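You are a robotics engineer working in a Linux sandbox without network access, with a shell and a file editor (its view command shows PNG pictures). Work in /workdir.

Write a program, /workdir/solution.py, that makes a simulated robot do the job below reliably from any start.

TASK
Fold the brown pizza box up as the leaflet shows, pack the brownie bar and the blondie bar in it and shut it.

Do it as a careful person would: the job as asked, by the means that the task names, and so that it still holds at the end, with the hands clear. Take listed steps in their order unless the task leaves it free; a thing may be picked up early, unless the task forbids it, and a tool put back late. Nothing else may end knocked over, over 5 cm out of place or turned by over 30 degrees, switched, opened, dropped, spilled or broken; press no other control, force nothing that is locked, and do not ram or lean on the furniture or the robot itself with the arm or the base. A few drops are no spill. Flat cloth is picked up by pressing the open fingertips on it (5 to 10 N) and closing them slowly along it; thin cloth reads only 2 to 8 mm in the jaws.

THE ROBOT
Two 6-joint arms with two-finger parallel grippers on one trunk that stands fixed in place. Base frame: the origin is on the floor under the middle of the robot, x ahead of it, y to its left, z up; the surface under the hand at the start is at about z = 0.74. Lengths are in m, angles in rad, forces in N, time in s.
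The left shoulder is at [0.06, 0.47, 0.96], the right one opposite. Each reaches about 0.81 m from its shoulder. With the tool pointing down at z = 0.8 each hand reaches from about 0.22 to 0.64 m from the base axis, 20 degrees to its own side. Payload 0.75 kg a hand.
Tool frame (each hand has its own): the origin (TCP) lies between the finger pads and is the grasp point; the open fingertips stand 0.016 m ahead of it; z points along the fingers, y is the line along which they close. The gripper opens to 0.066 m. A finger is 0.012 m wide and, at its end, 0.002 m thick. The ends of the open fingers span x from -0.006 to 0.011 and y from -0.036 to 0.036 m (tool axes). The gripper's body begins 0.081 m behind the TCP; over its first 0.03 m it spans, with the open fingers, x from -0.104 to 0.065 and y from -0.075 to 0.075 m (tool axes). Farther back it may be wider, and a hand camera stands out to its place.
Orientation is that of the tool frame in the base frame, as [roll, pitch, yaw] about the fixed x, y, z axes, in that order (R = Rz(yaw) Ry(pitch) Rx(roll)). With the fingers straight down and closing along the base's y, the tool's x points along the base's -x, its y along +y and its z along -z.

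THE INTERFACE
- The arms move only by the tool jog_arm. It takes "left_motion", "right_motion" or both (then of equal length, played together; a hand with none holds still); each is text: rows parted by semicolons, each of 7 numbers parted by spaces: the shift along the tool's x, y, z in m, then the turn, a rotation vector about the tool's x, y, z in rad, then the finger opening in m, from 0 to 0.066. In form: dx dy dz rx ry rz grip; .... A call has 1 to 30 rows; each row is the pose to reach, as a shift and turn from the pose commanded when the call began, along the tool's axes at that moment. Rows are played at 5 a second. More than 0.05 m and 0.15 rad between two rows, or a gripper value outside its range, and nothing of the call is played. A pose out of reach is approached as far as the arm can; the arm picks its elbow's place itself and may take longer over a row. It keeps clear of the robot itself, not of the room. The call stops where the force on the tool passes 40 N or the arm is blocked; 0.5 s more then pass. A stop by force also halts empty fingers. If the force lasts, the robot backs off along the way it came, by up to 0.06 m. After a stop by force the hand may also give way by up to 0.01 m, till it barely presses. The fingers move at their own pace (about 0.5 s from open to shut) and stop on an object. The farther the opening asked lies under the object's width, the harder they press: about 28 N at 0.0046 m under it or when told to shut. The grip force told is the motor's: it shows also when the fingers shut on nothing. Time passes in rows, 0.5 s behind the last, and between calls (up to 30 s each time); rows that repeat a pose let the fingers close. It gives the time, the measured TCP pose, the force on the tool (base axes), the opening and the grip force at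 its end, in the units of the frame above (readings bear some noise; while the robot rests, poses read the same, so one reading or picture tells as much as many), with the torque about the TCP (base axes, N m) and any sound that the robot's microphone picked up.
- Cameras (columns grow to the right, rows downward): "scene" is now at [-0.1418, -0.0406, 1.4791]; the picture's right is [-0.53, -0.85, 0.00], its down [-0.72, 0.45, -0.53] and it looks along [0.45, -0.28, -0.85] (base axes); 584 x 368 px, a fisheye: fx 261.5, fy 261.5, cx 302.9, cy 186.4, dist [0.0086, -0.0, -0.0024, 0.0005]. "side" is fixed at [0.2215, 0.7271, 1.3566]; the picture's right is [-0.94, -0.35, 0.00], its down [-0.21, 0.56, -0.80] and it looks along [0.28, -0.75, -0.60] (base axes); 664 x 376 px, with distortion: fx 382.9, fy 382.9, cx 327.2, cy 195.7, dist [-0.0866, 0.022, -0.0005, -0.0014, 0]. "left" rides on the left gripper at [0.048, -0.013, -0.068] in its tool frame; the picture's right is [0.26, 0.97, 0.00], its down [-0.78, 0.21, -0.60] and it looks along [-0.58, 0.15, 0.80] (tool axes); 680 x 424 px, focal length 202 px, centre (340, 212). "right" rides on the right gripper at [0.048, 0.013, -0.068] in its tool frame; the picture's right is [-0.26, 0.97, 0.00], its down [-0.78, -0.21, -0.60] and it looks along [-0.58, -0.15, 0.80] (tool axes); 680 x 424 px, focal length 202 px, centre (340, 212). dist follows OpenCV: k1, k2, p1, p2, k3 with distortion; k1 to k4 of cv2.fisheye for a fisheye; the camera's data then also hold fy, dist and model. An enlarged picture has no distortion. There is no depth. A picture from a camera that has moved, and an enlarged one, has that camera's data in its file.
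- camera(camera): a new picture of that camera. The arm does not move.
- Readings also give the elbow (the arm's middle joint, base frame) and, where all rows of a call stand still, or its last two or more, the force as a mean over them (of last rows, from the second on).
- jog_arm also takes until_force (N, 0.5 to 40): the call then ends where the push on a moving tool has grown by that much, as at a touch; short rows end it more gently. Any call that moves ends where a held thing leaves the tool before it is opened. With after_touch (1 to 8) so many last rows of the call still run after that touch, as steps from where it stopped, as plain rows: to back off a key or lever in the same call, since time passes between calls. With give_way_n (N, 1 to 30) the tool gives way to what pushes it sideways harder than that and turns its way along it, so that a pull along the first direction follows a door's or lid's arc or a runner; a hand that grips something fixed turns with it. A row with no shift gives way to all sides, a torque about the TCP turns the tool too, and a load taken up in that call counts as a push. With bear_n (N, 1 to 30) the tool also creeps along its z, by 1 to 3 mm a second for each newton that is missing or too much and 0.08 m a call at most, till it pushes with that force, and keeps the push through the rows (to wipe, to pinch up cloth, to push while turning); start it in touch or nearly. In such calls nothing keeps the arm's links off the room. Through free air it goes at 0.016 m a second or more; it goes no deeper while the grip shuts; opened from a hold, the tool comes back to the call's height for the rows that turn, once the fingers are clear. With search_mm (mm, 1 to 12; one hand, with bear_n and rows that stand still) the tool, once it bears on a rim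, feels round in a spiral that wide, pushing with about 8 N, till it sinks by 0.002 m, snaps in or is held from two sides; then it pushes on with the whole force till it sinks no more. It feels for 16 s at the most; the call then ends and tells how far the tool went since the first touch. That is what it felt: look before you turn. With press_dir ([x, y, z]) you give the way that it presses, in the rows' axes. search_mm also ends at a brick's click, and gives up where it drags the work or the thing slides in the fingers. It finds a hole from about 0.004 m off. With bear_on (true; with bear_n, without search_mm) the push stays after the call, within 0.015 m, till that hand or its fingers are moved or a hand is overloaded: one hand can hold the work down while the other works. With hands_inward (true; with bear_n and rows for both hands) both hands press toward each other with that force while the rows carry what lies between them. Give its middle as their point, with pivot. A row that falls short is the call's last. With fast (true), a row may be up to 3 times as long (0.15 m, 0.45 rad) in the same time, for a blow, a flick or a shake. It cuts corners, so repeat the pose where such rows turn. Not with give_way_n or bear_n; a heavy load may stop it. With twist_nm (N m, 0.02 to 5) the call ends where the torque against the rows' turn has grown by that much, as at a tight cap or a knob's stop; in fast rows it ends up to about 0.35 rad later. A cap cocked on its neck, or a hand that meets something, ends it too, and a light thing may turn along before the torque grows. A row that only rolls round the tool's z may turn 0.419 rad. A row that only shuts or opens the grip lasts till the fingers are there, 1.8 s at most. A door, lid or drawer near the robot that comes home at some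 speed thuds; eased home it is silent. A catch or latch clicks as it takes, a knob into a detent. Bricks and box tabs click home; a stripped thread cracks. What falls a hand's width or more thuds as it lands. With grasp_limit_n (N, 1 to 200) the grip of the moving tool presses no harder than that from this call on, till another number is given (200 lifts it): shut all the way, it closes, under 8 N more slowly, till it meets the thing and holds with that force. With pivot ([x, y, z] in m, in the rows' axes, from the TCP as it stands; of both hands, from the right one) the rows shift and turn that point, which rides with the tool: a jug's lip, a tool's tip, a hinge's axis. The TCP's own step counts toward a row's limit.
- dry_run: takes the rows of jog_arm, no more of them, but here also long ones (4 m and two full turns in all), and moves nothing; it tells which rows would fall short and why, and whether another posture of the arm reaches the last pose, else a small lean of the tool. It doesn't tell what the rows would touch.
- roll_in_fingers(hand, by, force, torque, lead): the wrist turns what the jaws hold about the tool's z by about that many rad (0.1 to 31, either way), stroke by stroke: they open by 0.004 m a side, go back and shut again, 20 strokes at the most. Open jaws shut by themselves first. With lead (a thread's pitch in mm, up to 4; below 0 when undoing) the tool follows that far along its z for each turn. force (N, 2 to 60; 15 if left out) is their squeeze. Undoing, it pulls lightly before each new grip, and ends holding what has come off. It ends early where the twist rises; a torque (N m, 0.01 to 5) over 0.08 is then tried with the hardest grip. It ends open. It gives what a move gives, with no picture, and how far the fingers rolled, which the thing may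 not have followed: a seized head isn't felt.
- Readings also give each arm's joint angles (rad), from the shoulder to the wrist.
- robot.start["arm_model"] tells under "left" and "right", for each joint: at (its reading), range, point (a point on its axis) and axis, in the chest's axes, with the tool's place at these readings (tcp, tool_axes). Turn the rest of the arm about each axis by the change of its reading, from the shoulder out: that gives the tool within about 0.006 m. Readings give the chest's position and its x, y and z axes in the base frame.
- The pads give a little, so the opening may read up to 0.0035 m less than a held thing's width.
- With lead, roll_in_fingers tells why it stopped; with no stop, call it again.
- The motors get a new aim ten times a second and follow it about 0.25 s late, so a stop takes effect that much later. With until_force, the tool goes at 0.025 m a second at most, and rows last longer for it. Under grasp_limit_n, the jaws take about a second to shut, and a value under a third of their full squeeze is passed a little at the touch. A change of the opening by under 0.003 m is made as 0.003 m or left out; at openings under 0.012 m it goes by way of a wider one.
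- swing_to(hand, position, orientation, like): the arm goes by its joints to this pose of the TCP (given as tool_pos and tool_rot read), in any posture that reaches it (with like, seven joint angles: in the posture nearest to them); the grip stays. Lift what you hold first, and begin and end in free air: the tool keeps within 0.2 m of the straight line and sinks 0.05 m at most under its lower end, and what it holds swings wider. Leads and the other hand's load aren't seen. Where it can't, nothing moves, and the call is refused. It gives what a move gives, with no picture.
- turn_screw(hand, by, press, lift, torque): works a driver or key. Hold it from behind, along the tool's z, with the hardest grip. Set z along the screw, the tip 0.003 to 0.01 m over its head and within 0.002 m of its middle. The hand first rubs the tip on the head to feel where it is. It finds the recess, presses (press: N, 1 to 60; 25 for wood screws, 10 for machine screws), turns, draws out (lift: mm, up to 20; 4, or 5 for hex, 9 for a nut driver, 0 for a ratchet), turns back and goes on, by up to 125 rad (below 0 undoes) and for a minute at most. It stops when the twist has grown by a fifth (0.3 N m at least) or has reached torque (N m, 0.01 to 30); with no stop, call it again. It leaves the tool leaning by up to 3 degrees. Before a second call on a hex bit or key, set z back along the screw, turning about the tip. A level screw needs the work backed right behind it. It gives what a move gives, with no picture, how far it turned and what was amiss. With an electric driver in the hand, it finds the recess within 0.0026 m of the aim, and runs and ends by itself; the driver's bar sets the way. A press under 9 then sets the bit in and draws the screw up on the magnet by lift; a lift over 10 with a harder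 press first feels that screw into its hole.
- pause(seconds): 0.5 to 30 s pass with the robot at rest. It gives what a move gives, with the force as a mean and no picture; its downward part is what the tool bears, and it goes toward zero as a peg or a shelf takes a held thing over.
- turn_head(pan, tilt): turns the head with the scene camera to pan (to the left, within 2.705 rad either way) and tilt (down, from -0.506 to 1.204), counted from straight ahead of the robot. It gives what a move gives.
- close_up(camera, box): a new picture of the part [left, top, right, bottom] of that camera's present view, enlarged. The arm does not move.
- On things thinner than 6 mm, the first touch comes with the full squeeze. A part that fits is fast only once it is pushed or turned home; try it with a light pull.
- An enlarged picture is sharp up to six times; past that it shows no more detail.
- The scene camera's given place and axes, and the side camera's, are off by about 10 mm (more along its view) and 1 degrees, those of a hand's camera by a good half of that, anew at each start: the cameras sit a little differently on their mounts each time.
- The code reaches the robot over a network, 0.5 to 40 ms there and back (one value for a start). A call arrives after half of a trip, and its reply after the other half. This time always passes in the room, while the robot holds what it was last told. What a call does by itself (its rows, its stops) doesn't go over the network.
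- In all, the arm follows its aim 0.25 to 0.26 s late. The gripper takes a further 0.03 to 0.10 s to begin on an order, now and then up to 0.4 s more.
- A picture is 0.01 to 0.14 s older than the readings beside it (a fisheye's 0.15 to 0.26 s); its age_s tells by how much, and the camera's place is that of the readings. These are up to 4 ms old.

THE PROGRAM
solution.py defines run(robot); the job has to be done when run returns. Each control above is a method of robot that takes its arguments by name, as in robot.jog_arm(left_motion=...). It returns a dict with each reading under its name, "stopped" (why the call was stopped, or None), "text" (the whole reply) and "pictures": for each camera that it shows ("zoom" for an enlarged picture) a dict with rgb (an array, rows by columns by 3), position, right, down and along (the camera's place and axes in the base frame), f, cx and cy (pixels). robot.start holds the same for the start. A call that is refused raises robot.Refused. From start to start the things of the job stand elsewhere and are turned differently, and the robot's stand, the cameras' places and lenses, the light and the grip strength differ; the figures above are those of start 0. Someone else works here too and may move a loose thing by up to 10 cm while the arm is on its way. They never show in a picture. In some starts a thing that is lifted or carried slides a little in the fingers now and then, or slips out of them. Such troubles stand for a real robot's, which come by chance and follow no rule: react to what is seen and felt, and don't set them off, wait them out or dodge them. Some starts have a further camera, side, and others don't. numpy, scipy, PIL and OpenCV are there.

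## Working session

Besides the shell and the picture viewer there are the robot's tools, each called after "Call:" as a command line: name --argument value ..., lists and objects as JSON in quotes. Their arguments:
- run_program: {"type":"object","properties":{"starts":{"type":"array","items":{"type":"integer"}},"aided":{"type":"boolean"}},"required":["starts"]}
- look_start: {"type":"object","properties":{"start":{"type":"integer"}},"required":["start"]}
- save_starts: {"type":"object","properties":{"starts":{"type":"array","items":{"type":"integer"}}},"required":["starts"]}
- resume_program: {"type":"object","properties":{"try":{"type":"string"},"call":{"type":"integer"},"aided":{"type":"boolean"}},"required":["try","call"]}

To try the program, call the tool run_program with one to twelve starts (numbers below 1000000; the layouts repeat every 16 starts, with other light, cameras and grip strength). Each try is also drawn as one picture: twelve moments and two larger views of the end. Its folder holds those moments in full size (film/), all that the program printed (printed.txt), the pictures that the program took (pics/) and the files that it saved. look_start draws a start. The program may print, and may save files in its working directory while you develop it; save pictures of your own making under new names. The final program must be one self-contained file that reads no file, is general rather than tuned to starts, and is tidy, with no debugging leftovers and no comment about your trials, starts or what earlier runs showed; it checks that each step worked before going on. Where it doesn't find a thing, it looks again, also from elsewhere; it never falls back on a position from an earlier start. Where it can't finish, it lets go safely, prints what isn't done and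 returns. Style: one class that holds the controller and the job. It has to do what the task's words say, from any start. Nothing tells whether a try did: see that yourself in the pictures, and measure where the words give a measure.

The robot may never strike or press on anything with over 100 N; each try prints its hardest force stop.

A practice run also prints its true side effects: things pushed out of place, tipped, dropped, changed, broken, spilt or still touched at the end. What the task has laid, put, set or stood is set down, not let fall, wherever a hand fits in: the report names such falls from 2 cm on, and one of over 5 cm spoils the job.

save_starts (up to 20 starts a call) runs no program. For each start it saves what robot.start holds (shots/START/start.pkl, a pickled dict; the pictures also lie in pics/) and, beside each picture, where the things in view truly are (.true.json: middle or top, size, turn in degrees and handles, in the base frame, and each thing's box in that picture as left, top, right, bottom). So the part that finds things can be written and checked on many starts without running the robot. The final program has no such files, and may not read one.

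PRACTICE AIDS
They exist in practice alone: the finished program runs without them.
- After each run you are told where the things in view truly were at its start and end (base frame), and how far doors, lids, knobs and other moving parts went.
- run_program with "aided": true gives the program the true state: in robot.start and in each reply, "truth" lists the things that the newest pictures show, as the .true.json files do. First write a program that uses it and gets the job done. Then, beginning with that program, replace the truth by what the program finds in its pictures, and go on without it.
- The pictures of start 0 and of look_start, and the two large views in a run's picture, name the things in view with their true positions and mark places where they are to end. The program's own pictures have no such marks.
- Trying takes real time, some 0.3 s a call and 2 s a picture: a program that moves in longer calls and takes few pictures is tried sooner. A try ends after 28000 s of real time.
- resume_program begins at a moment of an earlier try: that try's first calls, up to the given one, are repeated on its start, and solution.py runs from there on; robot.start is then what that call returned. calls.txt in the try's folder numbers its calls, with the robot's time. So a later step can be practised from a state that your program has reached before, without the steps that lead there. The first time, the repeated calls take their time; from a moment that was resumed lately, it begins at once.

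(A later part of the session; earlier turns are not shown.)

```bash
cd /workdir && sed -n 840,1370p job.py
```

```text
        if min(map(len, sights.values())) < 3 or misfit > 20 or not true:
            raise Setback('the views of the blank do not agree')
        self.scene_error = true.place - view.place, true.axes @ view.axes.T

    def interpret(self, views, choices, slack):
        """The best fit of the box to views. Each choice lists states that some folds may be in, the likeliest first."""
        def worth(fit):
            return fit.score + 6 * sum(all(abs(fit.angles[name] - angle) < 6 for name, angle in states[0].items())
                                       for states in choices)

        def best_of(states, box, angles, reaches):
            return max((self.fit(views, box, {**angles, **state}, slack, folds, reaches) for state in states), key=worth)

        folds = {name: 3 for name, angle in self.angles.items() if angle and not (self.locked and name in LOCKED)}
        folds.update({name: 8 for states in choices for state in states for name in state})
        best = best_of(choices[0] if choices else [{}], self.box, self.angles, (3 * slack, 1.5 * slack, 4, 2))
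        for states in choices:
            best = best_of([{}, *states], best.box, best.angles, (8, 4, 2))
        for name in ('back', 'lid', 'flap'):
            if best.share < 0.8 and name in folds:
                states = [{name: best.angles[name] + more} for more in (0, -14, -7, 7, 14)]
                best = best_of(states, best.box, best.angles, (15, 8, 4, 2))
        return best

    def update(self, views, choices, slack):
        """Takes the box's place and folds from views of the hands' cameras and one of the scene camera."""
        views = [*views, self.box_view()]
        fit = self.interpret(views, choices, slack)
        self.note_fit(views, fit, choices, slack)
        if fit.share < 0.58:
            raise Setback('the box is not where it was')
        self.box, self.angles = fit.box, fit.angles
        return fit.views

    def locate(self, arm, *choices):
        """Finds the box and its folds from where a hand is, and its place as that hand has to reckon with it."""
        view = self.hand_view(arm)
        true = self.update([view], choices, 5)[0]
        error = true.place - view.place + 100 * (true.axes - view.axes)[:, 2]
        self.box = self.box - (*error[:2], 0)

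    def hover(self, arm, point, axes, tip=TIP, grip=None, choices=()):
        """Goes to a place near the work and finds the box anew from there."""
        self.travel(arm, point, axes, tip, grip)
        self.settle(arm, tries=1)
        self.locate(arm, *choices)

    def look(self, *choices):
        """Finds the box and its folds from high above, with each hand that has room there. The hands end parked."""
        self.park(*self.arms)
        views, rough = [], self.interpret([self.box_view()], choices, 10)
        for arm in self.arms:
            home = self.homeward(arm)
            if self.skyline(70 * home, 200 * home, rough.angles) < 155:
                axes = self.facing(arm, 0.1 * home - Z, np.cross(Z, home))
                self.travel(arm, self.within_reach(arm, 70 * home + 175 * Z, axes), axes)
                self.settle(arm, tries=1)
                views.append(self.hand_view(arm))
                self.park(arm)
        return self.update(views, choices, 10)

    def find_anew(self, *choices):
        """Finds the box again, wherever it now is."""
        self.survey(30, choices[0])
        self.look(*choices)

    def on_panel(self, name, spot, angles=None):
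        """Where a spot of the flat blank now is in the box's frame, and how its panel is turned."""
        axes, shift = (part[NUMBERS[name]] for part in panel_poses(NONE, {**self.angles, **(angles or {})}))
        return axes @ (*spot, CARD / 2) + shift - TABLE * Z, axes

    # --------------------------------------------------------------- folding

    def hold(self, arm, u, v, lean, force=25, closing=U):
        """Presses the floor of the box on the table with shut fingers; afresh, if they have been shoved."""
        pressing = arm.force.any() and np.linalg.norm(self.reading[arm.name + '_force']) < force + 8
        if pressing and np.linalg.norm(self.pose(arm, TIP)[0] - (u, v, 0)) < 20:
            return
        axes = self.facing(arm, -np.array([*lean, 1]), closing)
        self.travel(arm, np.array([u, v, 15.0]), axes, grip=0, height=15 if arm.force.any() else 90)
        self.settle(arm, tries=1)
        self.line(arm, np.array([u, v, 4.0]), step=6)
        self.line(arm, force=-force * Z)
        self.play()
        self.note(f"hold {force} {np.round(self.reading[arm.name + '_force'])}", arm)

    def carry(self, arms, goal, pull):
        """Moves the hands that hold the box along with it to a goal, and makes up for what they lag behind."""
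        start, holds = self.box, [(self.pose(arm, TIP)[0], *self.pose(arm, TIP, arm.aim), arm.force) for arm in arms]
        steps = int(max(np.linalg.norm(goal[:2] - start[:2]) / 6, abs(goal[2] - start[2]) / 1.5)) + 1
        for part in np.arange(1, steps + 1) / steps:
            self.box = start + (goal - start) * part
            for arm, (_, point, axes, press) in zip(arms, holds):
                way = unit(point - self.pose(arm, TIP, arm.aim)[0])
                self.queue(arm, self.solve(arm, point - axes @ TIP, axes), 0, press + pull * way)
        for _ in range(2):
            self.play()
            for arm, (touch, *_) in zip(arms, holds):
                lag = np.clip(touch - self.pose(arm, TIP)[0], -15, 15) * (1, 1, 0)
                self.note(f'lag {lag}')
                self.line(arm, self.pose(arm, TIP, arm.aim)[0] + lag, force=arm.force, step=6)
        self.play()
        for arm in arms:
            arm.aim = self.joints(arm)

    def drag(self, goal, leeway=20):
        """Slides the box to a goal if it is far off: by its front wall once that is locked, else under two fingertips."""
        for attempt in range(3):
            if np.linalg.norm((goal - self.box) * (1, 1, 2.5)) < (14 if attempt else leeway):
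                return
            if self.locked:
                self.clamp(0, 1)
                self.carry([self.right], goal, 0)
                self.unclamp()
            else:
                for arm, v in zip(self.arms, (85, -130) if max(self.angles.values()) < 12 else (200, -25)):
                    for u, lean in itertools.product((0, 25, 50, 75), np.outer((0.3, 0.45, 0.12), self.homeward(arm))):
                        if self.comfortable(arm, np.array([u, v, 0]), self.facing(arm, -Z - lean, U)):
                            break
                    self.hold(arm, u, v, lean[:2], force=14)
                    arm.aim = self.joints(arm)
                    self.line(arm, force=-9 * Z)
                self.play()
                self.carry(self.arms, goal, 3.5)
                for arm in self.arms:
                    self.let_go(arm)
                self.play()
            self.look()

    def let_go(self, arm, height=90):
        self.line(arm, rows=2)
        self.rise(arm, height)

    def hook(self, arm, inward, lean):
        """Tool axes and fingertip corner for catching an edge with the inside of the outer finger."""
        along = np.cross(Z, inward)
        along = along * np.sign(along @ self.homeward(arm))
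        skew = unit(inward - 0.25 * along)
        fingers = unit(-Z * cos(lean) - np.cross(np.cross(skew, along), skew) * sin(lean) + 0.11 * skew)
        axes = self.facing(arm, fingers, unit(skew + 0.11 * Z))
        return axes, np.array([6.2 if axes[2, 0] < 0 else -3.3, -np.sign(axes[:, 1] @ inward) * OPEN / 2, 16])

    def catch(self, arm, edge, inward, corner, push):
        """Slides a fingertip over the table against a flat panel's edge and presses on it, so that friction
        can lift the panel. Returns where the fingertip then is."""
        holder = self.other(arm)
        self.line(arm, edge - 8 * inward + 8 * Z, tip=corner, step=12)
        self.line(arm, edge - 8 * inward - 4 * Z, tip=corner, step=4)
        self.play()
        arm.aim = self.joints(arm)
        level = self.pose(arm, corner)[0][2] * Z
        self.note(f'level {level[2]:.1f}')
        self.line(arm, edge + 3 * inward + level, tip=corner, force=4 * inward - 2 * Z, step=2.5)
        self.play()
        self.note('caught', arm, corner, edge)
        arm.aim = self.joints(arm)
        self.line(arm, force=push * inward - 2 * Z, rows=4)
        self.line(holder, force=holder.force[2] * Z - 0.5 * push * inward, rows=4)
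        return self.pose(arm, corner)[0]

    def pry(self, arm, states, edge, inward, radius, lean):
        """Gets a flat panel off the table. Friction carries it up and leaves it ajar; a second, lighter
        stroke then has its edge on the face of the finger."""
        axes, corner = self.hook(arm, inward, lean)
        holder, pressing = self.other(arm), self.other(arm).force
        for attempt in range(7):
            spot, push = edge + np.cross(Z, inward) * 5 * (attempt % 3), 14.0 + min(attempt, 3)
            outside = spot - 8 * inward
            self.travel(arm, outside + 55 * Z, axes, corner, OPEN, height=55 if attempt else 90)
            self.settle(arm, tries=1)
            self.locate(arm, states)
            if sum(self.angles[name] for name in states[0]) > 15:
                return
            start = self.catch(arm, spot, inward, corner, push)
            for rise in (1, 2, 3.5, 5.5, 8, 11, 14, 17, 20, 23):
                angle = np.degrees(np.arcsin(rise / radius))
                goal = start + radius * (1 - cos(angle)) * inward + rise * Z
                self.line(arm, goal, tip=corner, force=push * (cos(angle) * inward - sin(angle) * Z) + min(3, rise / 8) * Z)
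            self.play()
            self.note('lift', arm, corner, goal)
            self.line(holder, force=pressing - 2 * inward, rows=3)
            self.line(arm, goal + 2 * Z, tip=corner, rows=3)
            self.line(arm, outside + goal[2] * Z, tip=corner)
            self.line(arm, outside, tip=corner, step=8)
            self.line(arm, edge + 2 * inward, tip=corner, step=5)
            for angle in np.arange(8, 69, 6):
                goal = edge + (radius * (1 - cos(angle)) + 2) * inward + max(0, radius * sin(angle) - 9) * Z
                self.line(arm, goal, tip=corner, force=np.interp(angle, (25, 70), (7, 2)) * inward, step=6)
            self.play()
            self.note('scoop', arm, corner, goal)
            self.line(holder, force=pressing)
            self.line(arm, outside + goal[2] * Z, tip=corner)
        raise Setback('a panel would not come off the table')

    def bend(self, name, goal, peak, stroke):
        """Bends a crease to a peak, farther if need be, until it springs back to about its goal."""
        for attempt in itertools.count():
            if self.angles[name] > goal - 5:
                return
            if attempt == 3:
                raise Setback(f'the {name} does not stay up')
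            stroke(name, peak)
            if self.angles[name] > 0.75 * goal:
                peak += min(goal - self.angles[name], 8)

    def pry_side(self, name):
        sign = SIDES[name.split()[0]]
        arm, v = self.left if sign > 0 else self.right, 57 - 7 * sign
        self.stand_by(arm)
        self.hold(self.other(arm), -70 * sign, v, (-0.05 - 0.27 * sign, 0.08 - 0.55 * sign), force=27)
        self.pry(arm, sweep(name, 0, 40), np.array([143.0 * sign, v, 0]), -sign * U, 52, 23 + 9 * sign)

    def crease_side(self, name, peak):
        """Bends a side wall far over and holds it there, so that it springs back to about upright."""
        sign = SIDES[name.split()[0]]
        arm = self.left if sign > 0 else self.right
        if arm.force.any():
            self.stand_by(arm)
        self.hold(self.other(arm), *((-20, -70, (-0.12, -0.4)) if sign > 0 else (40, 84, (-0.1, 0.55))))
        inward, hinge = -sign * U, np.array([91.0 * sign, 62 * arm.sign, CARD / 2])
        axes, corner = self.hook(arm, inward, 23 + 9 * sign)

        def wall(angle, radius=38):
            return hinge + radius * (sin(angle) * Z - cos(angle) * inward) - sin(angle) * inward - cos(angle) * Z

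        self.hover(arm, wall(15, 62) + 50 * Z, axes, corner, OPEN)
        self.line(arm, wall(15, 60), axes, corner)
        for angle in np.linspace(30, 125, 12):
            self.line(arm, wall(angle), tip=corner)
        self.settle(arm, tries=1)
        self.note('125', arm, corner, wall(125))
        self.line(arm, wall(peak), tip=corner, rows=3)
        self.settle(arm, tries=3)
        self.call('pause', seconds=4)
        self.note('peak', arm, corner, wall(peak))
        self.line(arm, wall(105), tip=corner)
        self.line(arm, wall(60, 42), tip=corner)
        self.rise(arm, 90)
        self.settle(arm, tries=1)
        self.locate(arm, sweep(name, 86, 30))

    def raise_sides(self):
        self.drag(WALL_WORK)
        for name in ('near side', 'far side'):
            if self.angles[name] < 15:
                self.pry_side(name)
        for name in ('far side', 'near side'):
            self.bend(name, 85, 141, self.crease_side)

    def pinch_fold(self, arm, name, spot, fingers, camera, peak, seconds=4):
        """Pinches a panel at a spot and bends it over its hinge, so that it springs back to 0.6 of that."""
        def grasp(angle, back=0):
            sides = {side: np.interp(angle, (60, 120), (self.angles[side], 89)) for side in ('near side', 'far side')}
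            point, axes = self.on_panel(name, spot, {**sides, name: angle})
            return point - back * (axes @ jaws)[:, 2], axes @ jaws

        jaws = tool_axes(fingers, np.cross(fingers, camera))
        self.hover(arm, *grasp(self.angles[name], 55), grip=36)
        start = self.angles[name]
        self.line(arm, *grasp(start), step=12)
        self.line(arm, grip=0)
        self.line(arm, rows=3)
        for angle in np.linspace(start, peak, int(peak - start) // 6 + 1):
            self.line(arm, *grasp(angle))
        self.play()
        self.call('pause', seconds=seconds)
        self.note('peak', arm, TIP, grasp(peak)[0])
        for angle in np.linspace(peak, 0.6 * peak, 10):
            self.line(arm, *grasp(angle))
        self.line(arm, grip=OPEN / 2)
        self.line(arm, rows=2)
        self.line(arm, *grasp(0.6 * peak, 60), grip=OPEN)
        self.settle(arm, tries=1)
        self.locate(arm, [{name: angle} for angle in (0.6 * peak - 4, 0.45 * peak, start)])

    def fold_ear(self, name, peak):
        which, end, _ = name.split()
        arm, sign = self.right if end == 'front' else self.left, SIDES[which]
        if end == 'front':
            self.hold(self.left, 40, 84, (-0.1, 0.55))
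        else:
            self.stand_by(arm)
            self.clamp(6 - 62 * sign, 15)
        fingers = -sign * U - 0.12 * (1 + sign) * arm.sign * V
        self.pinch_fold(arm, name, (119 * sign, 127 * arm.sign), fingers, sign * arm.sign * V, peak)
        if end == 'back':
            self.stand_by(arm)
            self.unclamp()

    def fold_front_ears(self):
        self.drag(WALL_WORK)
        for which in SIDES:
            self.bend(which + ' front ear', 75, 135, self.fold_ear)

    def raise_front(self):
        arm = self.right
        self.hold(self.left, 40, 84, (-0.1, 0.55))
        if self.angles['front'] > 30:
            return
        self.pry(arm, FRONT_STATES[-3:], np.array([76, -202.3, 0]), V, 54, 8)
        axes = self.facing(arm, -Z + 0.55 * V, V)
        corner = TIP - V * np.sign(axes[1, 1]) * OPEN / 2
        self.line(arm, np.array([0, -215.0, 55]), axes, corner)
        self.line(arm, np.array([0, -212.0, 5]), tip=corner, step=10)
        self.line(arm, np.array([0, -178.0, 7]), tip=corner, step=8)
        for angle in range(12, 91, 6):
            self.line(arm, np.array([0, -95.5 - 72 * cos(angle), 72 * sin(angle)]), tip=corner, force=V * angle / 70)
        self.settle(arm, tries=1)
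        self.call('pause', seconds=3)
        self.note('front up', arm, corner)
        self.line(arm, np.array([0, -135.0, 65]), tip=corner)
        self.line(arm, np.array([0, -185.0, 65]), tip=corner)
        self.rise(arm, 125)
        self.settle(arm, tries=1)
        self.locate(arm, FRONT_STATES[-5:])
        if self.angles['front'] < 30:
            raise Setback('the front wall did not come up')

    def astride(self, upper, lower):
        """The right hand's pose that has its fingertips at two points, one either side of a crease along u."""
        return dict(point=(upper + lower) / 2, grip=np.linalg.norm(upper - lower),
                    axes=self.facing(self.right, np.cross(upper - lower, U), upper - lower))

    def roll_inner_wall(self):
        """One finger pushes the inner wall over and, when that is level, draws the front wall back against
        the other finger, so that the ears slip under. A first pass only bends the crease, and where the
        wall lands on the ears the next one goes a little aside. The jaws end shut on the double wall."""
        def pose(step):
            return self.astride(np.array([55.0, step[0] + shift, step[1]]), np.array([55.0, step[2] + shift, step[3]]))

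        def sinks(steps, level):
            for step in steps:
                self.line(arm, **pose(step), step=8, rows=3)
            self.line(arm, rows=5)
            self.play()
            self.note(f'roll {self.passes} {self.opening(arm):.0f}', arm)
            return self.pose(arm, TIP)[0][2] < level

        arm, shift = self.right, 0
        self.travel(arm, **pose(FRESH_ROLL[0]))
        self.settle(arm, tries=1)
        for _ in range(6):
            way = FRESH_ROLL if self.passes < 2 else BENT_ROLL
            shift = 0 if self.passes < 2 else (3, -6, 0, -3)[self.passes % 4]
            self.passes += 1
            if self.passes == 1:
                sinks(way[1:-1], 0)
            elif sinks(way[1:], 55) and sinks(PINCH[:1], 43):
                break
            for step in way[8::-1]:
                self.line(arm, **pose(step), step=12)
            self.play()
            self.note('back')
        else:
            raise Setback('the inner wall catches on the ears')
        shift = 0
        sinks(PINCH[1:], 0)
        self.line(arm, grip=0, rows=3)
        self.line(arm, rows=4)
        self.play()
        self.note(f'pinch {self.opening(arm):.1f}', arm)
        if self.pose(arm, TIP)[0][2] > 40 or not 3.8 < self.opening(arm) < 9:
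            raise Setback('the inner wall did not come down')

    def press_tabs(self):
        """Presses on top of the lightly pinched double wall until its tabs sit in their slots."""
        arm, spot, aside = self.left, np.array([-64, -90, 57.0]), np.array([-70, 30, 110.0])
        self.let_go(arm)
        self.limit_grip(self.right, 3)
        self.travel(arm, aside, self.facing(arm, np.array([0.5, -0.4, -1]), U), grip=0)
        self.line(arm, spot + 18 * Z)
        self.settle(arm)
        self.line(arm, spot, step=5)
        self.line(arm, force=-30 * Z)
        self.line(arm, rows=3)
        self.play()
        self.note(f'pressed {self.opening(self.right):.1f}', arm)
        self.line(self.right, grip=OPEN, rows=3)
        self.play(grasp_limit_n=200)
        self.let_go(arm, 75)
        self.line(arm, aside)
        self.stand_by(arm)
        self.rise(self.right, 90)

    def lock_front(self):
        """Raises the front wall and rolls the inner wall over the ears, until the tabs are heard or seen to be in."""
        def latched():
            return self.angles['front'] > 80 and (self.clicks > 1 or self.angles['top'] + self.angles['inner'] > 172)

        self.drag(WALL_WORK)
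        if not latched():
            self.raise_front()
            self.clicks = 0
            self.roll_inner_wall()
            self.press_tabs()
            self.look([LOCKED, *FRONT_STATES[1:]])
        if not latched():
            raise Setback('the tabs did not catch')
        self.locked = True
        self.angles.update(LOCKED)

    def fold_back_ears(self):
        self.drag(WALL_WORK)
        for which in SIDES:
            self.bend(which + ' back ear', 73, 150, self.fold_ear)

    def clamp(self, u, force):
        """Holds the box down by its front wall with the right hand."""
        arm = self.right
        self.travel(arm, np.array([u, -92.3, 33]), self.facing(arm, -Z, V), grip=40)
        self.settle(arm)
        self.line(arm, grip=0, rows=4)
        self.line(arm, force=-force * Z)
        self.play()

    def unclamp(self):
        self.line(self.right, rows=2)
        self.line(self.right, grip=40, rows=4)
        self.rise(self.right, 90)

    def firm_front(self):
        """Presses the top of the front wall level again, since clamping makes it ride up."""
        arm, spot = self.right, np.array([0, -92.3, 56])
        self.hover(arm, spot + 35 * Z, self.facing(arm, -Z, U), grip=0)
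        self.line(arm, spot + 10 * Z)
        self.settle(arm)
        self.line(arm, spot, step=5)
        self.line(arm, force=-25 * Z)
        self.line(arm, force=arm.force, rows=3)
        self.play()
        self.note(f"firmed {np.round(self.reading[arm.name + '_force'])}", arm)
        self.let_go(arm)

    def pry_lid(self):
        """Lifts the flat lid by friction on the flap's edge, so far that it stays ajar."""
        arm, edge = self.left, np.array([0, 374.3, 0])
        axes, corner = self.hook(arm, -V, 8)
        for attempt in range(7):
            self.hold_floor()
            self.hover(arm, edge + 40 * V + 130 * Z, axes, corner, OPEN, [AJAR_STATES])
            if self.on_panel('flap', edge[:2])[0][2] > 19:
                return
            self.hover(arm, edge + 8 * V + 45 * Z, axes, corner)
            push = 13 + attempt // 2
            start = self.catch(arm, edge + 5 * (attempt % 3) * U, -V, corner, push)
            for angle in (0.3, 0.6, 1, 1.5, 2.2, 3, 4, 5, *range(7, 30, 2), *range(30, 52, 3)):
                along = cos(angle) * V + sin(angle) * Z
                self.line(arm, start + 227.6 * (along - V), tip=corner, force=-np.interp(angle, (30, 50), (push, 6)) * along)
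            self.play()
            self.note('up', arm, corner, start + 227.6 * (along - V))
            self.line(self.right, force=self.right.force[2] * Z)
            self.line(arm, rows=10)
            for angle, radius in ((42, 235), (33, 255), (28, 285)):
                self.line(arm, (0, 146.7, 0) + radius * (cos(angle) * V + sin(angle) * Z), tip=corner)
        raise Setback('the lid would not come off the table')

    def raise_back(self):
        """Takes the lid by its flap and pulls the back wall upright with it."""
        arm, ajar, pressing = self.left, self.angles['back'] + self.angles['lid'], self.right.force

        def grasp(back, away=0):
            lid, flap = (np.interp(back, (0, 40, 90), angles) for angles in ((ajar, 8, 10), (50 - ajar, 15, -20)))
            point, axes = self.on_panel('flap', (0, 350), {'back': back, 'lid': lid, 'flap': flap})
            return point + away * axes[:, 1], self.facing(arm, -axes[:, 1], axes[:, 2])

        axes = grasp(0)[1]
        lower = TIP - V * np.sign(axes[2, 1]) * 20
        outside, under = (np.maximum(self.on_panel('flap', (0, v))[0] + shift, (-np.inf, 0, 2))
                          for v, shift in ((374, 14 * (V - Z)), (355, -9 * Z)))
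        self.line(self.right, force=pressing / 2)
        self.travel(arm, outside + 6 * Z, axes, lower, grip=40, height=outside[2] + 60)
        self.settle(arm, tries=1)
        self.line(arm, outside, tip=lower, step=4)
        self.line(arm, under, tip=lower, step=6)
        self.line(arm, *grasp(0), grip=0, rows=6)
        self.line(arm, rows=3)
        self.play()
        self.note('pinched', arm)
        for back in range(0, 91, 5):
            self.line(self.right, force=pressing * np.interp(back, (25, 60), (0.5, 1)), rows=2)
            self.line(arm, *grasp(back), force=np.interp(back, (20, 70), (0, 6)) * (cos(back) * V + sin(back) * Z))
        self.play()
        self.call('pause', seconds=4)
        self.note('held', arm)
        for back in range(85, 49, -5):
            self.line(arm, *grasp(back))
        self.line(arm, grip=40, rows=3)
        self.line(arm, *grasp(50, 70), grip=OPEN)
        self.settle(arm, tries=1)
        self.locate(arm, AJAR_STATES)

    def raise_lid(self):
        if self.angles['back'] < 15:
            self.drag(LID_WORK)
            self.firm_front()
            self.pry_lid()
            self.raise_back()
        if self.angles['back'] < 15:
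            raise Setback('the back wall did not come up')

    def hold_floor(self):
        """Holds the box down while its lid is worked on, unless the bars weigh it down."""
        if not self.packed:
            self.hold(self.right, 0, -20, (-0.1, -0.35), force=21, closing=V)

    def fold_wing(self, name, peak):
        """Bends a wing in two strokes. Half way up it is seen face on or edge on, which tells its angle
        less well than the stroke does. The second stroke pushes back a flap that already stands."""
        sign = SIDES[name.split()[0]]
        self.hold_floor()
        if self.angles[name] < 28:
            self.pinch_fold(self.left, name, (122 * sign, 297), -V + 0.12 * sign * U, sign * U, 100, 0.5)
            if self.angles[name] < 12:
                return
            self.angles[name] = 52.0
        self.pinch_fold(self.left, name, (125 * sign, 299), -V - (0.3 * sign + 0.04) * U, sign * U, peak, 12)
        if self.angles['flap'] > 30:
            self.look(sweep('flap', 0, 64))

    def fold_flap(self, name, peak):
        self.hold_floor()
        self.pinch_fold(self.left, name, (0, 355), -V, -U, peak)

    def fold_lid(self):
        self.drag(LID_WORK, 30)
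        for which in SIDES:
            self.bend(which + ' wing', 91, 154, self.fold_wing)
        self.bend('flap', 60, 115, self.fold_flap)
        self.park(*self.arms)

    # --------------------------------------------------------------- packing
```

```bash
cd /workdir && sed -n 1370,1722p job.py
```

```text
    # --------------------------------------------------------------- packing

    def in_box(self, place):
        """A place and turn on the table as a point and axes in the box's frame."""
        origin, frame = self.box_frame()
        return (np.array([*place[:2], TABLE]) - origin) @ frame, turn(Z, place[2] - self.box[2])

    def spot_bar(self, name):
        """Finds a bar with the scene camera."""
        for view in self.scene_views():
            if (place := self.find_bar(view, name, WALL_WORK, 600, 4)) is not None:
                return place
        raise Setback(f'the {name} bar is nowhere to be seen')

    def box_distance(self, places, boxes):
        """How far places on the table are from the box as it slides through those poses."""
        points = np.column_stack([places.reshape(-1, 2), np.full(places.size // 2, TABLE)])
        poses = [panel_poses(box, self.angles) for box in boxes]
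        covered = np.any([first_panel(pose, 1e6 * Z, points)[0] >= 0 for pose in poses], 0)
        edges = cKDTree(np.vstack([edge_points(pose)[:, :2] for pose in poses]))
        return edges.query(places)[0] * ~covered.reshape(places.shape[:-1])

    def bare_table(self, top):
        """Where a view from above shows the bare table, leaving a margin round the leaflet's bluer paper."""
        pale = (top.light > 0.55) & (top.yellow + top.red < 0.21)
        tint = cv2.blur(top.yellow, (5, 5))
        paper = cv2.erode(np.uint8(pale & (tint < np.median(tint[pale]) - 0.04)), np.ones((3, 3)))
        return pale & (cv2.distanceTransform(1 - paper, cv2.DIST_L2, 5) > 50 / top.cell)

    def free_places(self, place, boxes):
        """Roomy places for a bar on the bare table, clear of the box; first those that the nearer arm reaches best."""
        top = self.from_above(self.overview, 0, WALL_WORK, 400, 4)
        own = (abs((top.places - place[:2]) @ turn(Z, place[2])[:2, :2]) < BAR[:2] / 2 + 20).all(2)
        free = (own | self.bare_table(top)) & (self.box_distance(top.places, boxes) > 24)
        room = cv2.distanceTransform(np.uint8(np.pad(free, 1)), cv2.DIST_L2, 5)[1:-1, 1:-1] * top.cell
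        reach = top.places - (60, 470 * np.sign(place[1]))
        room = np.min([sample(room, (top.places + step * unit(reach) - top.places[0, 0]) / top.cell + 0.5)
                       for step in (-42, 0, 42)], 0)
        worth = np.minimum(room, 52) - 0.02 * np.linalg.norm(top.places - place[:2], axis=2)
        goals = np.dstack([top.places, np.degrees(np.arctan2(reach[..., 1], reach[..., 0]))])
        bands = [(room > 38) & (np.linalg.norm(reach, axis=2) < limit) for limit in range(570, 700, 20)]
        return [goals[band][worth[band].argmax()] for band in bands if band.any()]

    def comfortable(self, arm, point, axes):
        """Whether a hand can come down to a pose with a bent arm and wrist, clear of the robot's plate."""
        origin, frame = self.box_frame()
        point, axes = origin + frame @ (point - axes @ TIP), frame @ axes
        beyond = (point + HAND @ axes.T)[:, ::2] - PLATE
        postures = np.array([inverse(point + up * Z, axes, arm.sign, UPRIGHT) for up in (0, 75)])
        return ((postures > JOINT_LOW + (0.1, 0.1, 0.24, 0.1, 2.05, 0.15)).all() and (postures < JOINT_HIGH - 0.08).all()
                and np.linalg.norm(np.maximum(beyond, 0), axis=1).min() > 24 and beyond[:, 0].min() > -25)

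    def plan_move(self, place, goals, steepest):
        """The most upright way to take a bar to one of the goals: the arm, its tool's axes in the bar's
        frame at either end, and the goal. None if there is no way."""
        leans = itertools.product((9, 0, 18, -9, -18, -26, -34, *range(22, steepest + 1, 4)), (0, 6, -6, 12, -12, 16, -16),
                                  (0, 4, -4, 8, -8, 12, -12))
        leans = sorted(leans, key=lambda lean: abs(lean[0] - 5) + 4 * abs(lean[1]) + 1.5 * abs(lean[2]))
        point, axes = self.in_box(place)
        for goal, (along, *asides), arm in itertools.product(goals, leans, (self.right, self.left)):
            first, last = (tool_axes((sin(along), sin(aside), -cos(along)), V) for aside in asides)
            end, end_axes = self.in_box(goal)
            for take in (first, turn(Z, 180) @ first):
                if self.comfortable(arm, point + 8 * Z, axes @ take) and self.comfortable(arm, end + 8 * Z, end_axes @ last):
                    return SimpleNamespace(arm=arm, take=take, put=last, goal=goal)
        return None

    def holds_bar(self, arm):
        return arm is self.carrier and self.opening(arm) > 15

    def pick_bar(self, name, place, planner):
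        """Grips a bar gently across its middle and lifts it; returns the planner's way of moving it."""
        height, arm = 80, None
        for _ in range(12):
            if height > 40:
                plan = planner(place)
                if not plan:
                    raise Setback(f'the {name} bar is out of reach')
                if arm and arm is not plan.arm:
                    self.park(arm)
            point, axes = self.in_box(place)
            self.travel(plan.arm, point + height * Z, axes @ plan.take, grip=OPEN, height=height if arm is plan.arm else 90)
            arm = plan.arm
            self.settle(arm)
            seen = self.find_bar(self.hand_view(arm), name, place, 180, 1.5)
            if seen is None:
                place, height, arm = self.spot_bar(name), 80, None
                continue
            change = seen - place
            change[2] = (change[2] + 90) % 180 - 90
            place = place + change
            if np.linalg.norm(change) > (40 if height > 40 else 10):
                height = 80
            elif height > 40:
                height = 36
            elif self.grip_bar(arm, place, plan.take):
                return plan
            else:
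                height = 80
        raise Setback(f'the {name} bar could not be picked up')

    def grip_bar(self, arm, place, grasp):
        point, axes = self.in_box(place)
        self.line(arm, point + 30 * Z, axes @ grasp)
        self.line(arm, point + max(8, 36 * abs(grasp[2, 1])) * Z, step=8)
        self.settle(arm)
        self.limit_grip(arm, 4)
        self.carrier = arm
        self.line(arm, grip=0)
        self.line(arm, rows=6)
        self.play()
        self.note(f"gripped {self.reading[arm.name + '_grip_width']} {self.reading[arm.name + '_grip_force']}", arm, TIP, point)
        if 33 < self.opening(arm) < 57:
            self.line(arm, point + 30 * Z, step=6)
            self.play()
            if self.holds_bar(arm):
                return True
        self.release(arm, OPEN)
        return False

    def release(self, arm, grip):
        self.line(arm, grip=grip, rows=4)
        self.line(arm, rows=2)
        self.limit_grip(arm, 200)
        self.carrier = None

    def move_bar(self, name, place, planner):
        """Takes a bar to where the planner says; returns where it is then seen and whether it slipped on the way."""
        plan = self.pick_bar(name, place, planner)
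        arm, (point, axes) = plan.arm, self.in_box(plan.goal)
        self.travel(arm, point + 70 * Z, axes @ plan.put, height=75)
        self.settle(arm, tries=1)
        if self.holds_bar(arm):
            self.line(arm, point + 24 * Z, step=12)
            self.settle(arm, tries=1)
        slipped = not self.holds_bar(arm)
        if not slipped:
            self.line(arm, point + (8 + 15 * abs(plan.put[1, 2])) * Z, step=4)
            self.line(arm, rows=2)
            self.play()
            self.note('down', arm, TIP, point)
        self.release(arm, 61)
        self.rise(arm, 80)
        self.line(arm, grip=OPEN)
        self.settle(arm, tries=1)
        if self.lies_inside(plan.goal):
            self.locate(arm)
        seen = self.find_bar(self.hand_view(arm), name, plan.goal, 150, 1.5)
        self.park(arm)
        return self.spot_bar(name) if seen is None else seen, slipped

    def clear_table(self):
        """Moves a bar aside if it lies where the blank is to be folded and there is a better place for it."""
        def planner(start):
            return self.plan_move(start, self.free_places(start, boxes), 46)

        boxes = np.linspace(self.box, WALL_WORK, 6)
        outline = np.array(list(itertools.product(np.linspace(-0.5, 0.5, 5), repeat=2))) * BAR[:2]
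        for name in BARS:
            place, slipped = self.spot_bar(name), False
            for attempt in itertools.count():
                gap = self.box_distance(place[:2] + outline @ turn(Z, place[2])[:2, :2].T, boxes).min()
                self.note(f'gap {gap:.0f}')
                if gap > 5 and not slipped or not planner(place):
                    break
                if attempt == 4:
                    raise Setback(f'the {name} bar is in the way')
                place, slipped = self.move_bar(name, place, planner)

    def lies_inside(self, place):
        point, axes = self.in_box(place)
        return (abs(point[:2]) + abs(axes[:2, :2]) @ BAR[:2] / 2 < 80).all()

    def plan_packing(self, place, slots):
        """A way for a bar to a free slot in the box or, if it lies too far off for that, to a nearer place."""
        free = [v for v in slots if all(abs(v - taken) > 55 for taken in self.packed.values())]
        return (self.plan_move(place, [self.box + turn(Z, self.box[2]) @ (0, v, 0) for v in free], 26)
                or self.plan_move(place, self.free_places(place, [self.box]), 46))

    def pack_bar(self, name, slots):
        """Sets a bar down in the box. If it slips from the fingers, it is taken up again, wherever it lands."""
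        place, slipped = self.spot_bar(name), False
        for attempt in itertools.count():
            if self.lies_inside(place) and not slipped:
                break
            if attempt == 5:
                raise Setback(f'the {name} bar is not in the box')
            place, slipped = self.move_bar(name, place, lambda start: self.plan_packing(start, slots))
        self.note(f'packed {self.in_box(place)[0]} {place[2] - self.box[2]:.0f}')
        self.packed[name] = self.in_box(place)[0][1]

    def pack(self):
        """Packs the first bar into the slot that the second need not be carried over."""
        self.look()
        self.drag(LID_WORK, 30)
        second = self.in_box(self.spot_bar(BARS[1]))[0]
        slots = sorted((-30, 42), key=lambda v: -abs(v - second[1]))
        for name in BARS:
            if name not in self.packed:
                self.pack_bar(name, slots)

    # -------------------------------------------------------------- shutting

    def behind_lid(self, along, back, lid):
        point, axes = self.on_panel('lid', (0, 146.7 + along), {'back': back, 'lid': lid})
        return point - 3 * axes[:, 2]

    def swing_lid(self):
        """Pushes the lid over from behind until its wings are in, while the right hand stops the box."""
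        arm, stop = self.left, self.right
        back, lid = self.angles['back'], self.angles['lid']
        way = BENT_SWING if lid > 18 else FRESH_SWING
        states = [state for state in way if sum(state[1:]) > back + lid] or way[-1:]
        edge = self.behind_lid(182, back, lid)
        tilt = np.interp(edge[2], (25, 55), (40, 55))
        if back + lid < 45:
            approach = np.maximum(edge + [(0, 40, 30), (0, 14, -30), (0, -12, -24)], (-np.inf, -np.inf, tilt - 35))
        else:
            outward = sin(back + lid) * V - cos(back + lid) * Z
            approach = self.behind_lid(states[0][0], back, lid) + np.outer((45, 25, 8), outward)
        steep, axes = (self.facing(arm, -V * sin(angle) - Z * cos(angle), U) for angle in (tilt, 55))
        self.travel(arm, approach[0], steep, grip=0)
        self.line(arm, approach[1])
        self.travel(stop, np.array([0, -125.0, 60]), self.facing(stop, V * sin(52) - Z * cos(52), U), grip=OPEN)
        self.settle(arm, stop, tries=1)
        self.line(stop, np.array([0, -110.0, 26]))
        self.line(stop, np.array([0, -98.0, 26]), step=4)
        self.line(arm, approach[2])
        for state in states:
            self.line(arm, self.behind_lid(*state), axes, step=10 if state[2] < 50 else 6)
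            if state[2] == 45:
                self.line(arm, rows=2)
                self.play()
                self.note('wings', arm, TIP, self.behind_lid(*state))
                if (self.pose(arm, TIP)[0] - self.behind_lid(*state)) @ unit(V + Z) > 8:
                    raise Setback('the wings did not go in')
        self.play()
        self.angles.update(back=90.0, lid=64.0)

    def straddle(self, lid, flap, above=0):
        """The right hand's pose with one fingertip on the lid and the other on its flap."""
        spots = (self.on_panel(name, (0, v), {'lid': lid, 'flap': flap}) for name, v in (('lid', 294), ('flap', 357)))
        return self.astride(*(point - axes[:, 2] + above * Z for point, axes in spots))

    def tuck_flap(self):
        """The right jaws take the lid over, squeeze its flap in and bring both down, while the left hand
        backs the box."""
        stop, arm, flap = self.left, self.right, self.angles['flap']
        self.line(arm, np.array([0, -135.0, 45]))
        self.line(arm, np.array([0, -135.0, 130]))
        self.line(arm, **self.straddle(64, flap, 35))
        self.settle(arm, tries=1)
        self.line(arm, **self.straddle(64, flap, 8), step=10)
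        self.line(arm, **self.straddle(68, flap + 4), step=5)
        self.play()
        self.note('landed', arm, TIP, self.straddle(68, flap + 4)['point'])
        for point in ((0, 50, 105), (0, 125, 70), (0, 115, 38)):
            self.line(stop, np.array(point), step=14)
        self.settle(stop, tries=1)
        self.line(stop, np.array([0, 96.5, 38]), force=-1.5 * V, step=4)
        self.play()
        self.note('backed', stop)
        for state in ((68, 85), (69, 100), (71, 111), (75, 113), (81, 110)):
            self.line(arm, **self.straddle(*state), force=1.5 * V, rows=3)
        self.play()
        self.note('tucked', arm, TIP, self.straddle(*state)['point'])
        for lid, tilt, grip in ((82, 20, 42), (82, 8, OPEN), (86, 8, OPEN), (90, 8, OPEN)):
            way = cos(tilt) * V + sin(tilt) * Z
            point = self.behind_lid(148, 90, lid) - 2 * Z - way * grip / 2
            self.line(arm, point, self.facing(arm, np.cross(way, U), way), grip=grip, rows=3)
        self.settle(arm, tries=3)
        self.call('pause', seconds=4)
        self.note('pressed', arm, TIP, point)
        self.line(stop, rows=4)
        self.line(stop, np.array([0, 130.0, 50]), step=6)
        self.line(stop, np.array([0, 200.0, 100]))
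        self.play()
        self.line(arm, point + 25 * Z, step=6)
        self.line(arm, np.array([0, -170.0, 170]))
        self.park(stop)
        self.angles.update(back=88.0, lid=92.0, flap=88.0)

    def shut(self):
        if self.angles['back'] + self.angles['lid'] < 120:
            self.fold_lid()
        self.swing_lid()
        self.tuck_flap()
        views, back = self.look(LID_STATES), self.angles['back']
        ajar, level = (sum(self.cover(view, panel_poses(self.box, {**self.angles, 'lid': slope - back})) for view in views)
                       for slope in (172, 180))
        self.note(f'ajar {ajar - level:.0f}')
        if back + self.angles['lid'] < 170 or ajar > level:
            raise Setback('the lid does not stay shut')

    # --------------------------------------------------------------- the job

    def prepare(self):
        """Finds the blank, makes room for it and brings it within easy reach of both arms."""
        self.survey(90)
        self.calibrate()
        self.clear_table()
        start = self.box
        self.drag(WALL_WORK, 14)
        if np.linalg.norm(self.box[:2] - start[:2]) > 100:
            self.park(*self.arms)
            self.calibrate()

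    def stages(self):
        """The job in the leaflet's order: what is done, by which method, and in which states that may leave the folds."""
        def either(part, high):
            return [sweep(f'{which} {part}', 0, high) for which in SIDES]

        flap = sweep('flap', 0, 70)
        return [('finding the box', self.prepare, []),
                ('raising the side walls', self.raise_sides, either('side', 85)),
                ('folding the front ears in', self.fold_front_ears, either('front ear', 80)),
                ('locking the front wall', self.lock_front, [[LOCKED, *FRONT_STATES[1:]]]),
                ('folding the back ears in', self.fold_back_ears, either('back ear', 86)),
                ('raising the back wall', self.raise_lid, [AJAR_STATES]),
                ('folding the wings and the flap in', self.fold_lid, [LID_STATES[-4:], *either('wing', 92), flap]),
                ('packing the bars', self.pack, [LID_STATES[-4:]]),
                ('shutting the lid', self.shut, [LID_STATES, [{'flap': 62}, {'flap': 88}]])]

    def persist(self, step, unknowns):
        """Does a stage. After a setback, or a fit that cannot be solved, the hands draw back, the box is found
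        anew and the stage goes on."""
        for attempt in range(5):
            try:
                if attempt:
                    self.withdraw()
                if attempt and unknowns:
                    self.find_anew(*unknowns)
                return step()
            except (Setback, ValueError) as trouble:
                self.note(f'SETBACK {trouble}')
                last = trouble
        raise Setback(last)

    def run(self, first=0):
        stages = self.stages()
        for number, (_, step, unknowns) in enumerate(stages):
            if number < first:  # dev
                continue  # dev
            try:
                self.persist(step, unknowns)
                self.save(f'stage{number}')
            except Setback as trouble:
                print(f'Not done ({trouble}):', ', '.join(what for what, _, _ in stages[number:]))
                break
        try:
            self.withdraw()
        except Setback as trouble:
            print(f'The hands could not be parked ({trouble}).')
```

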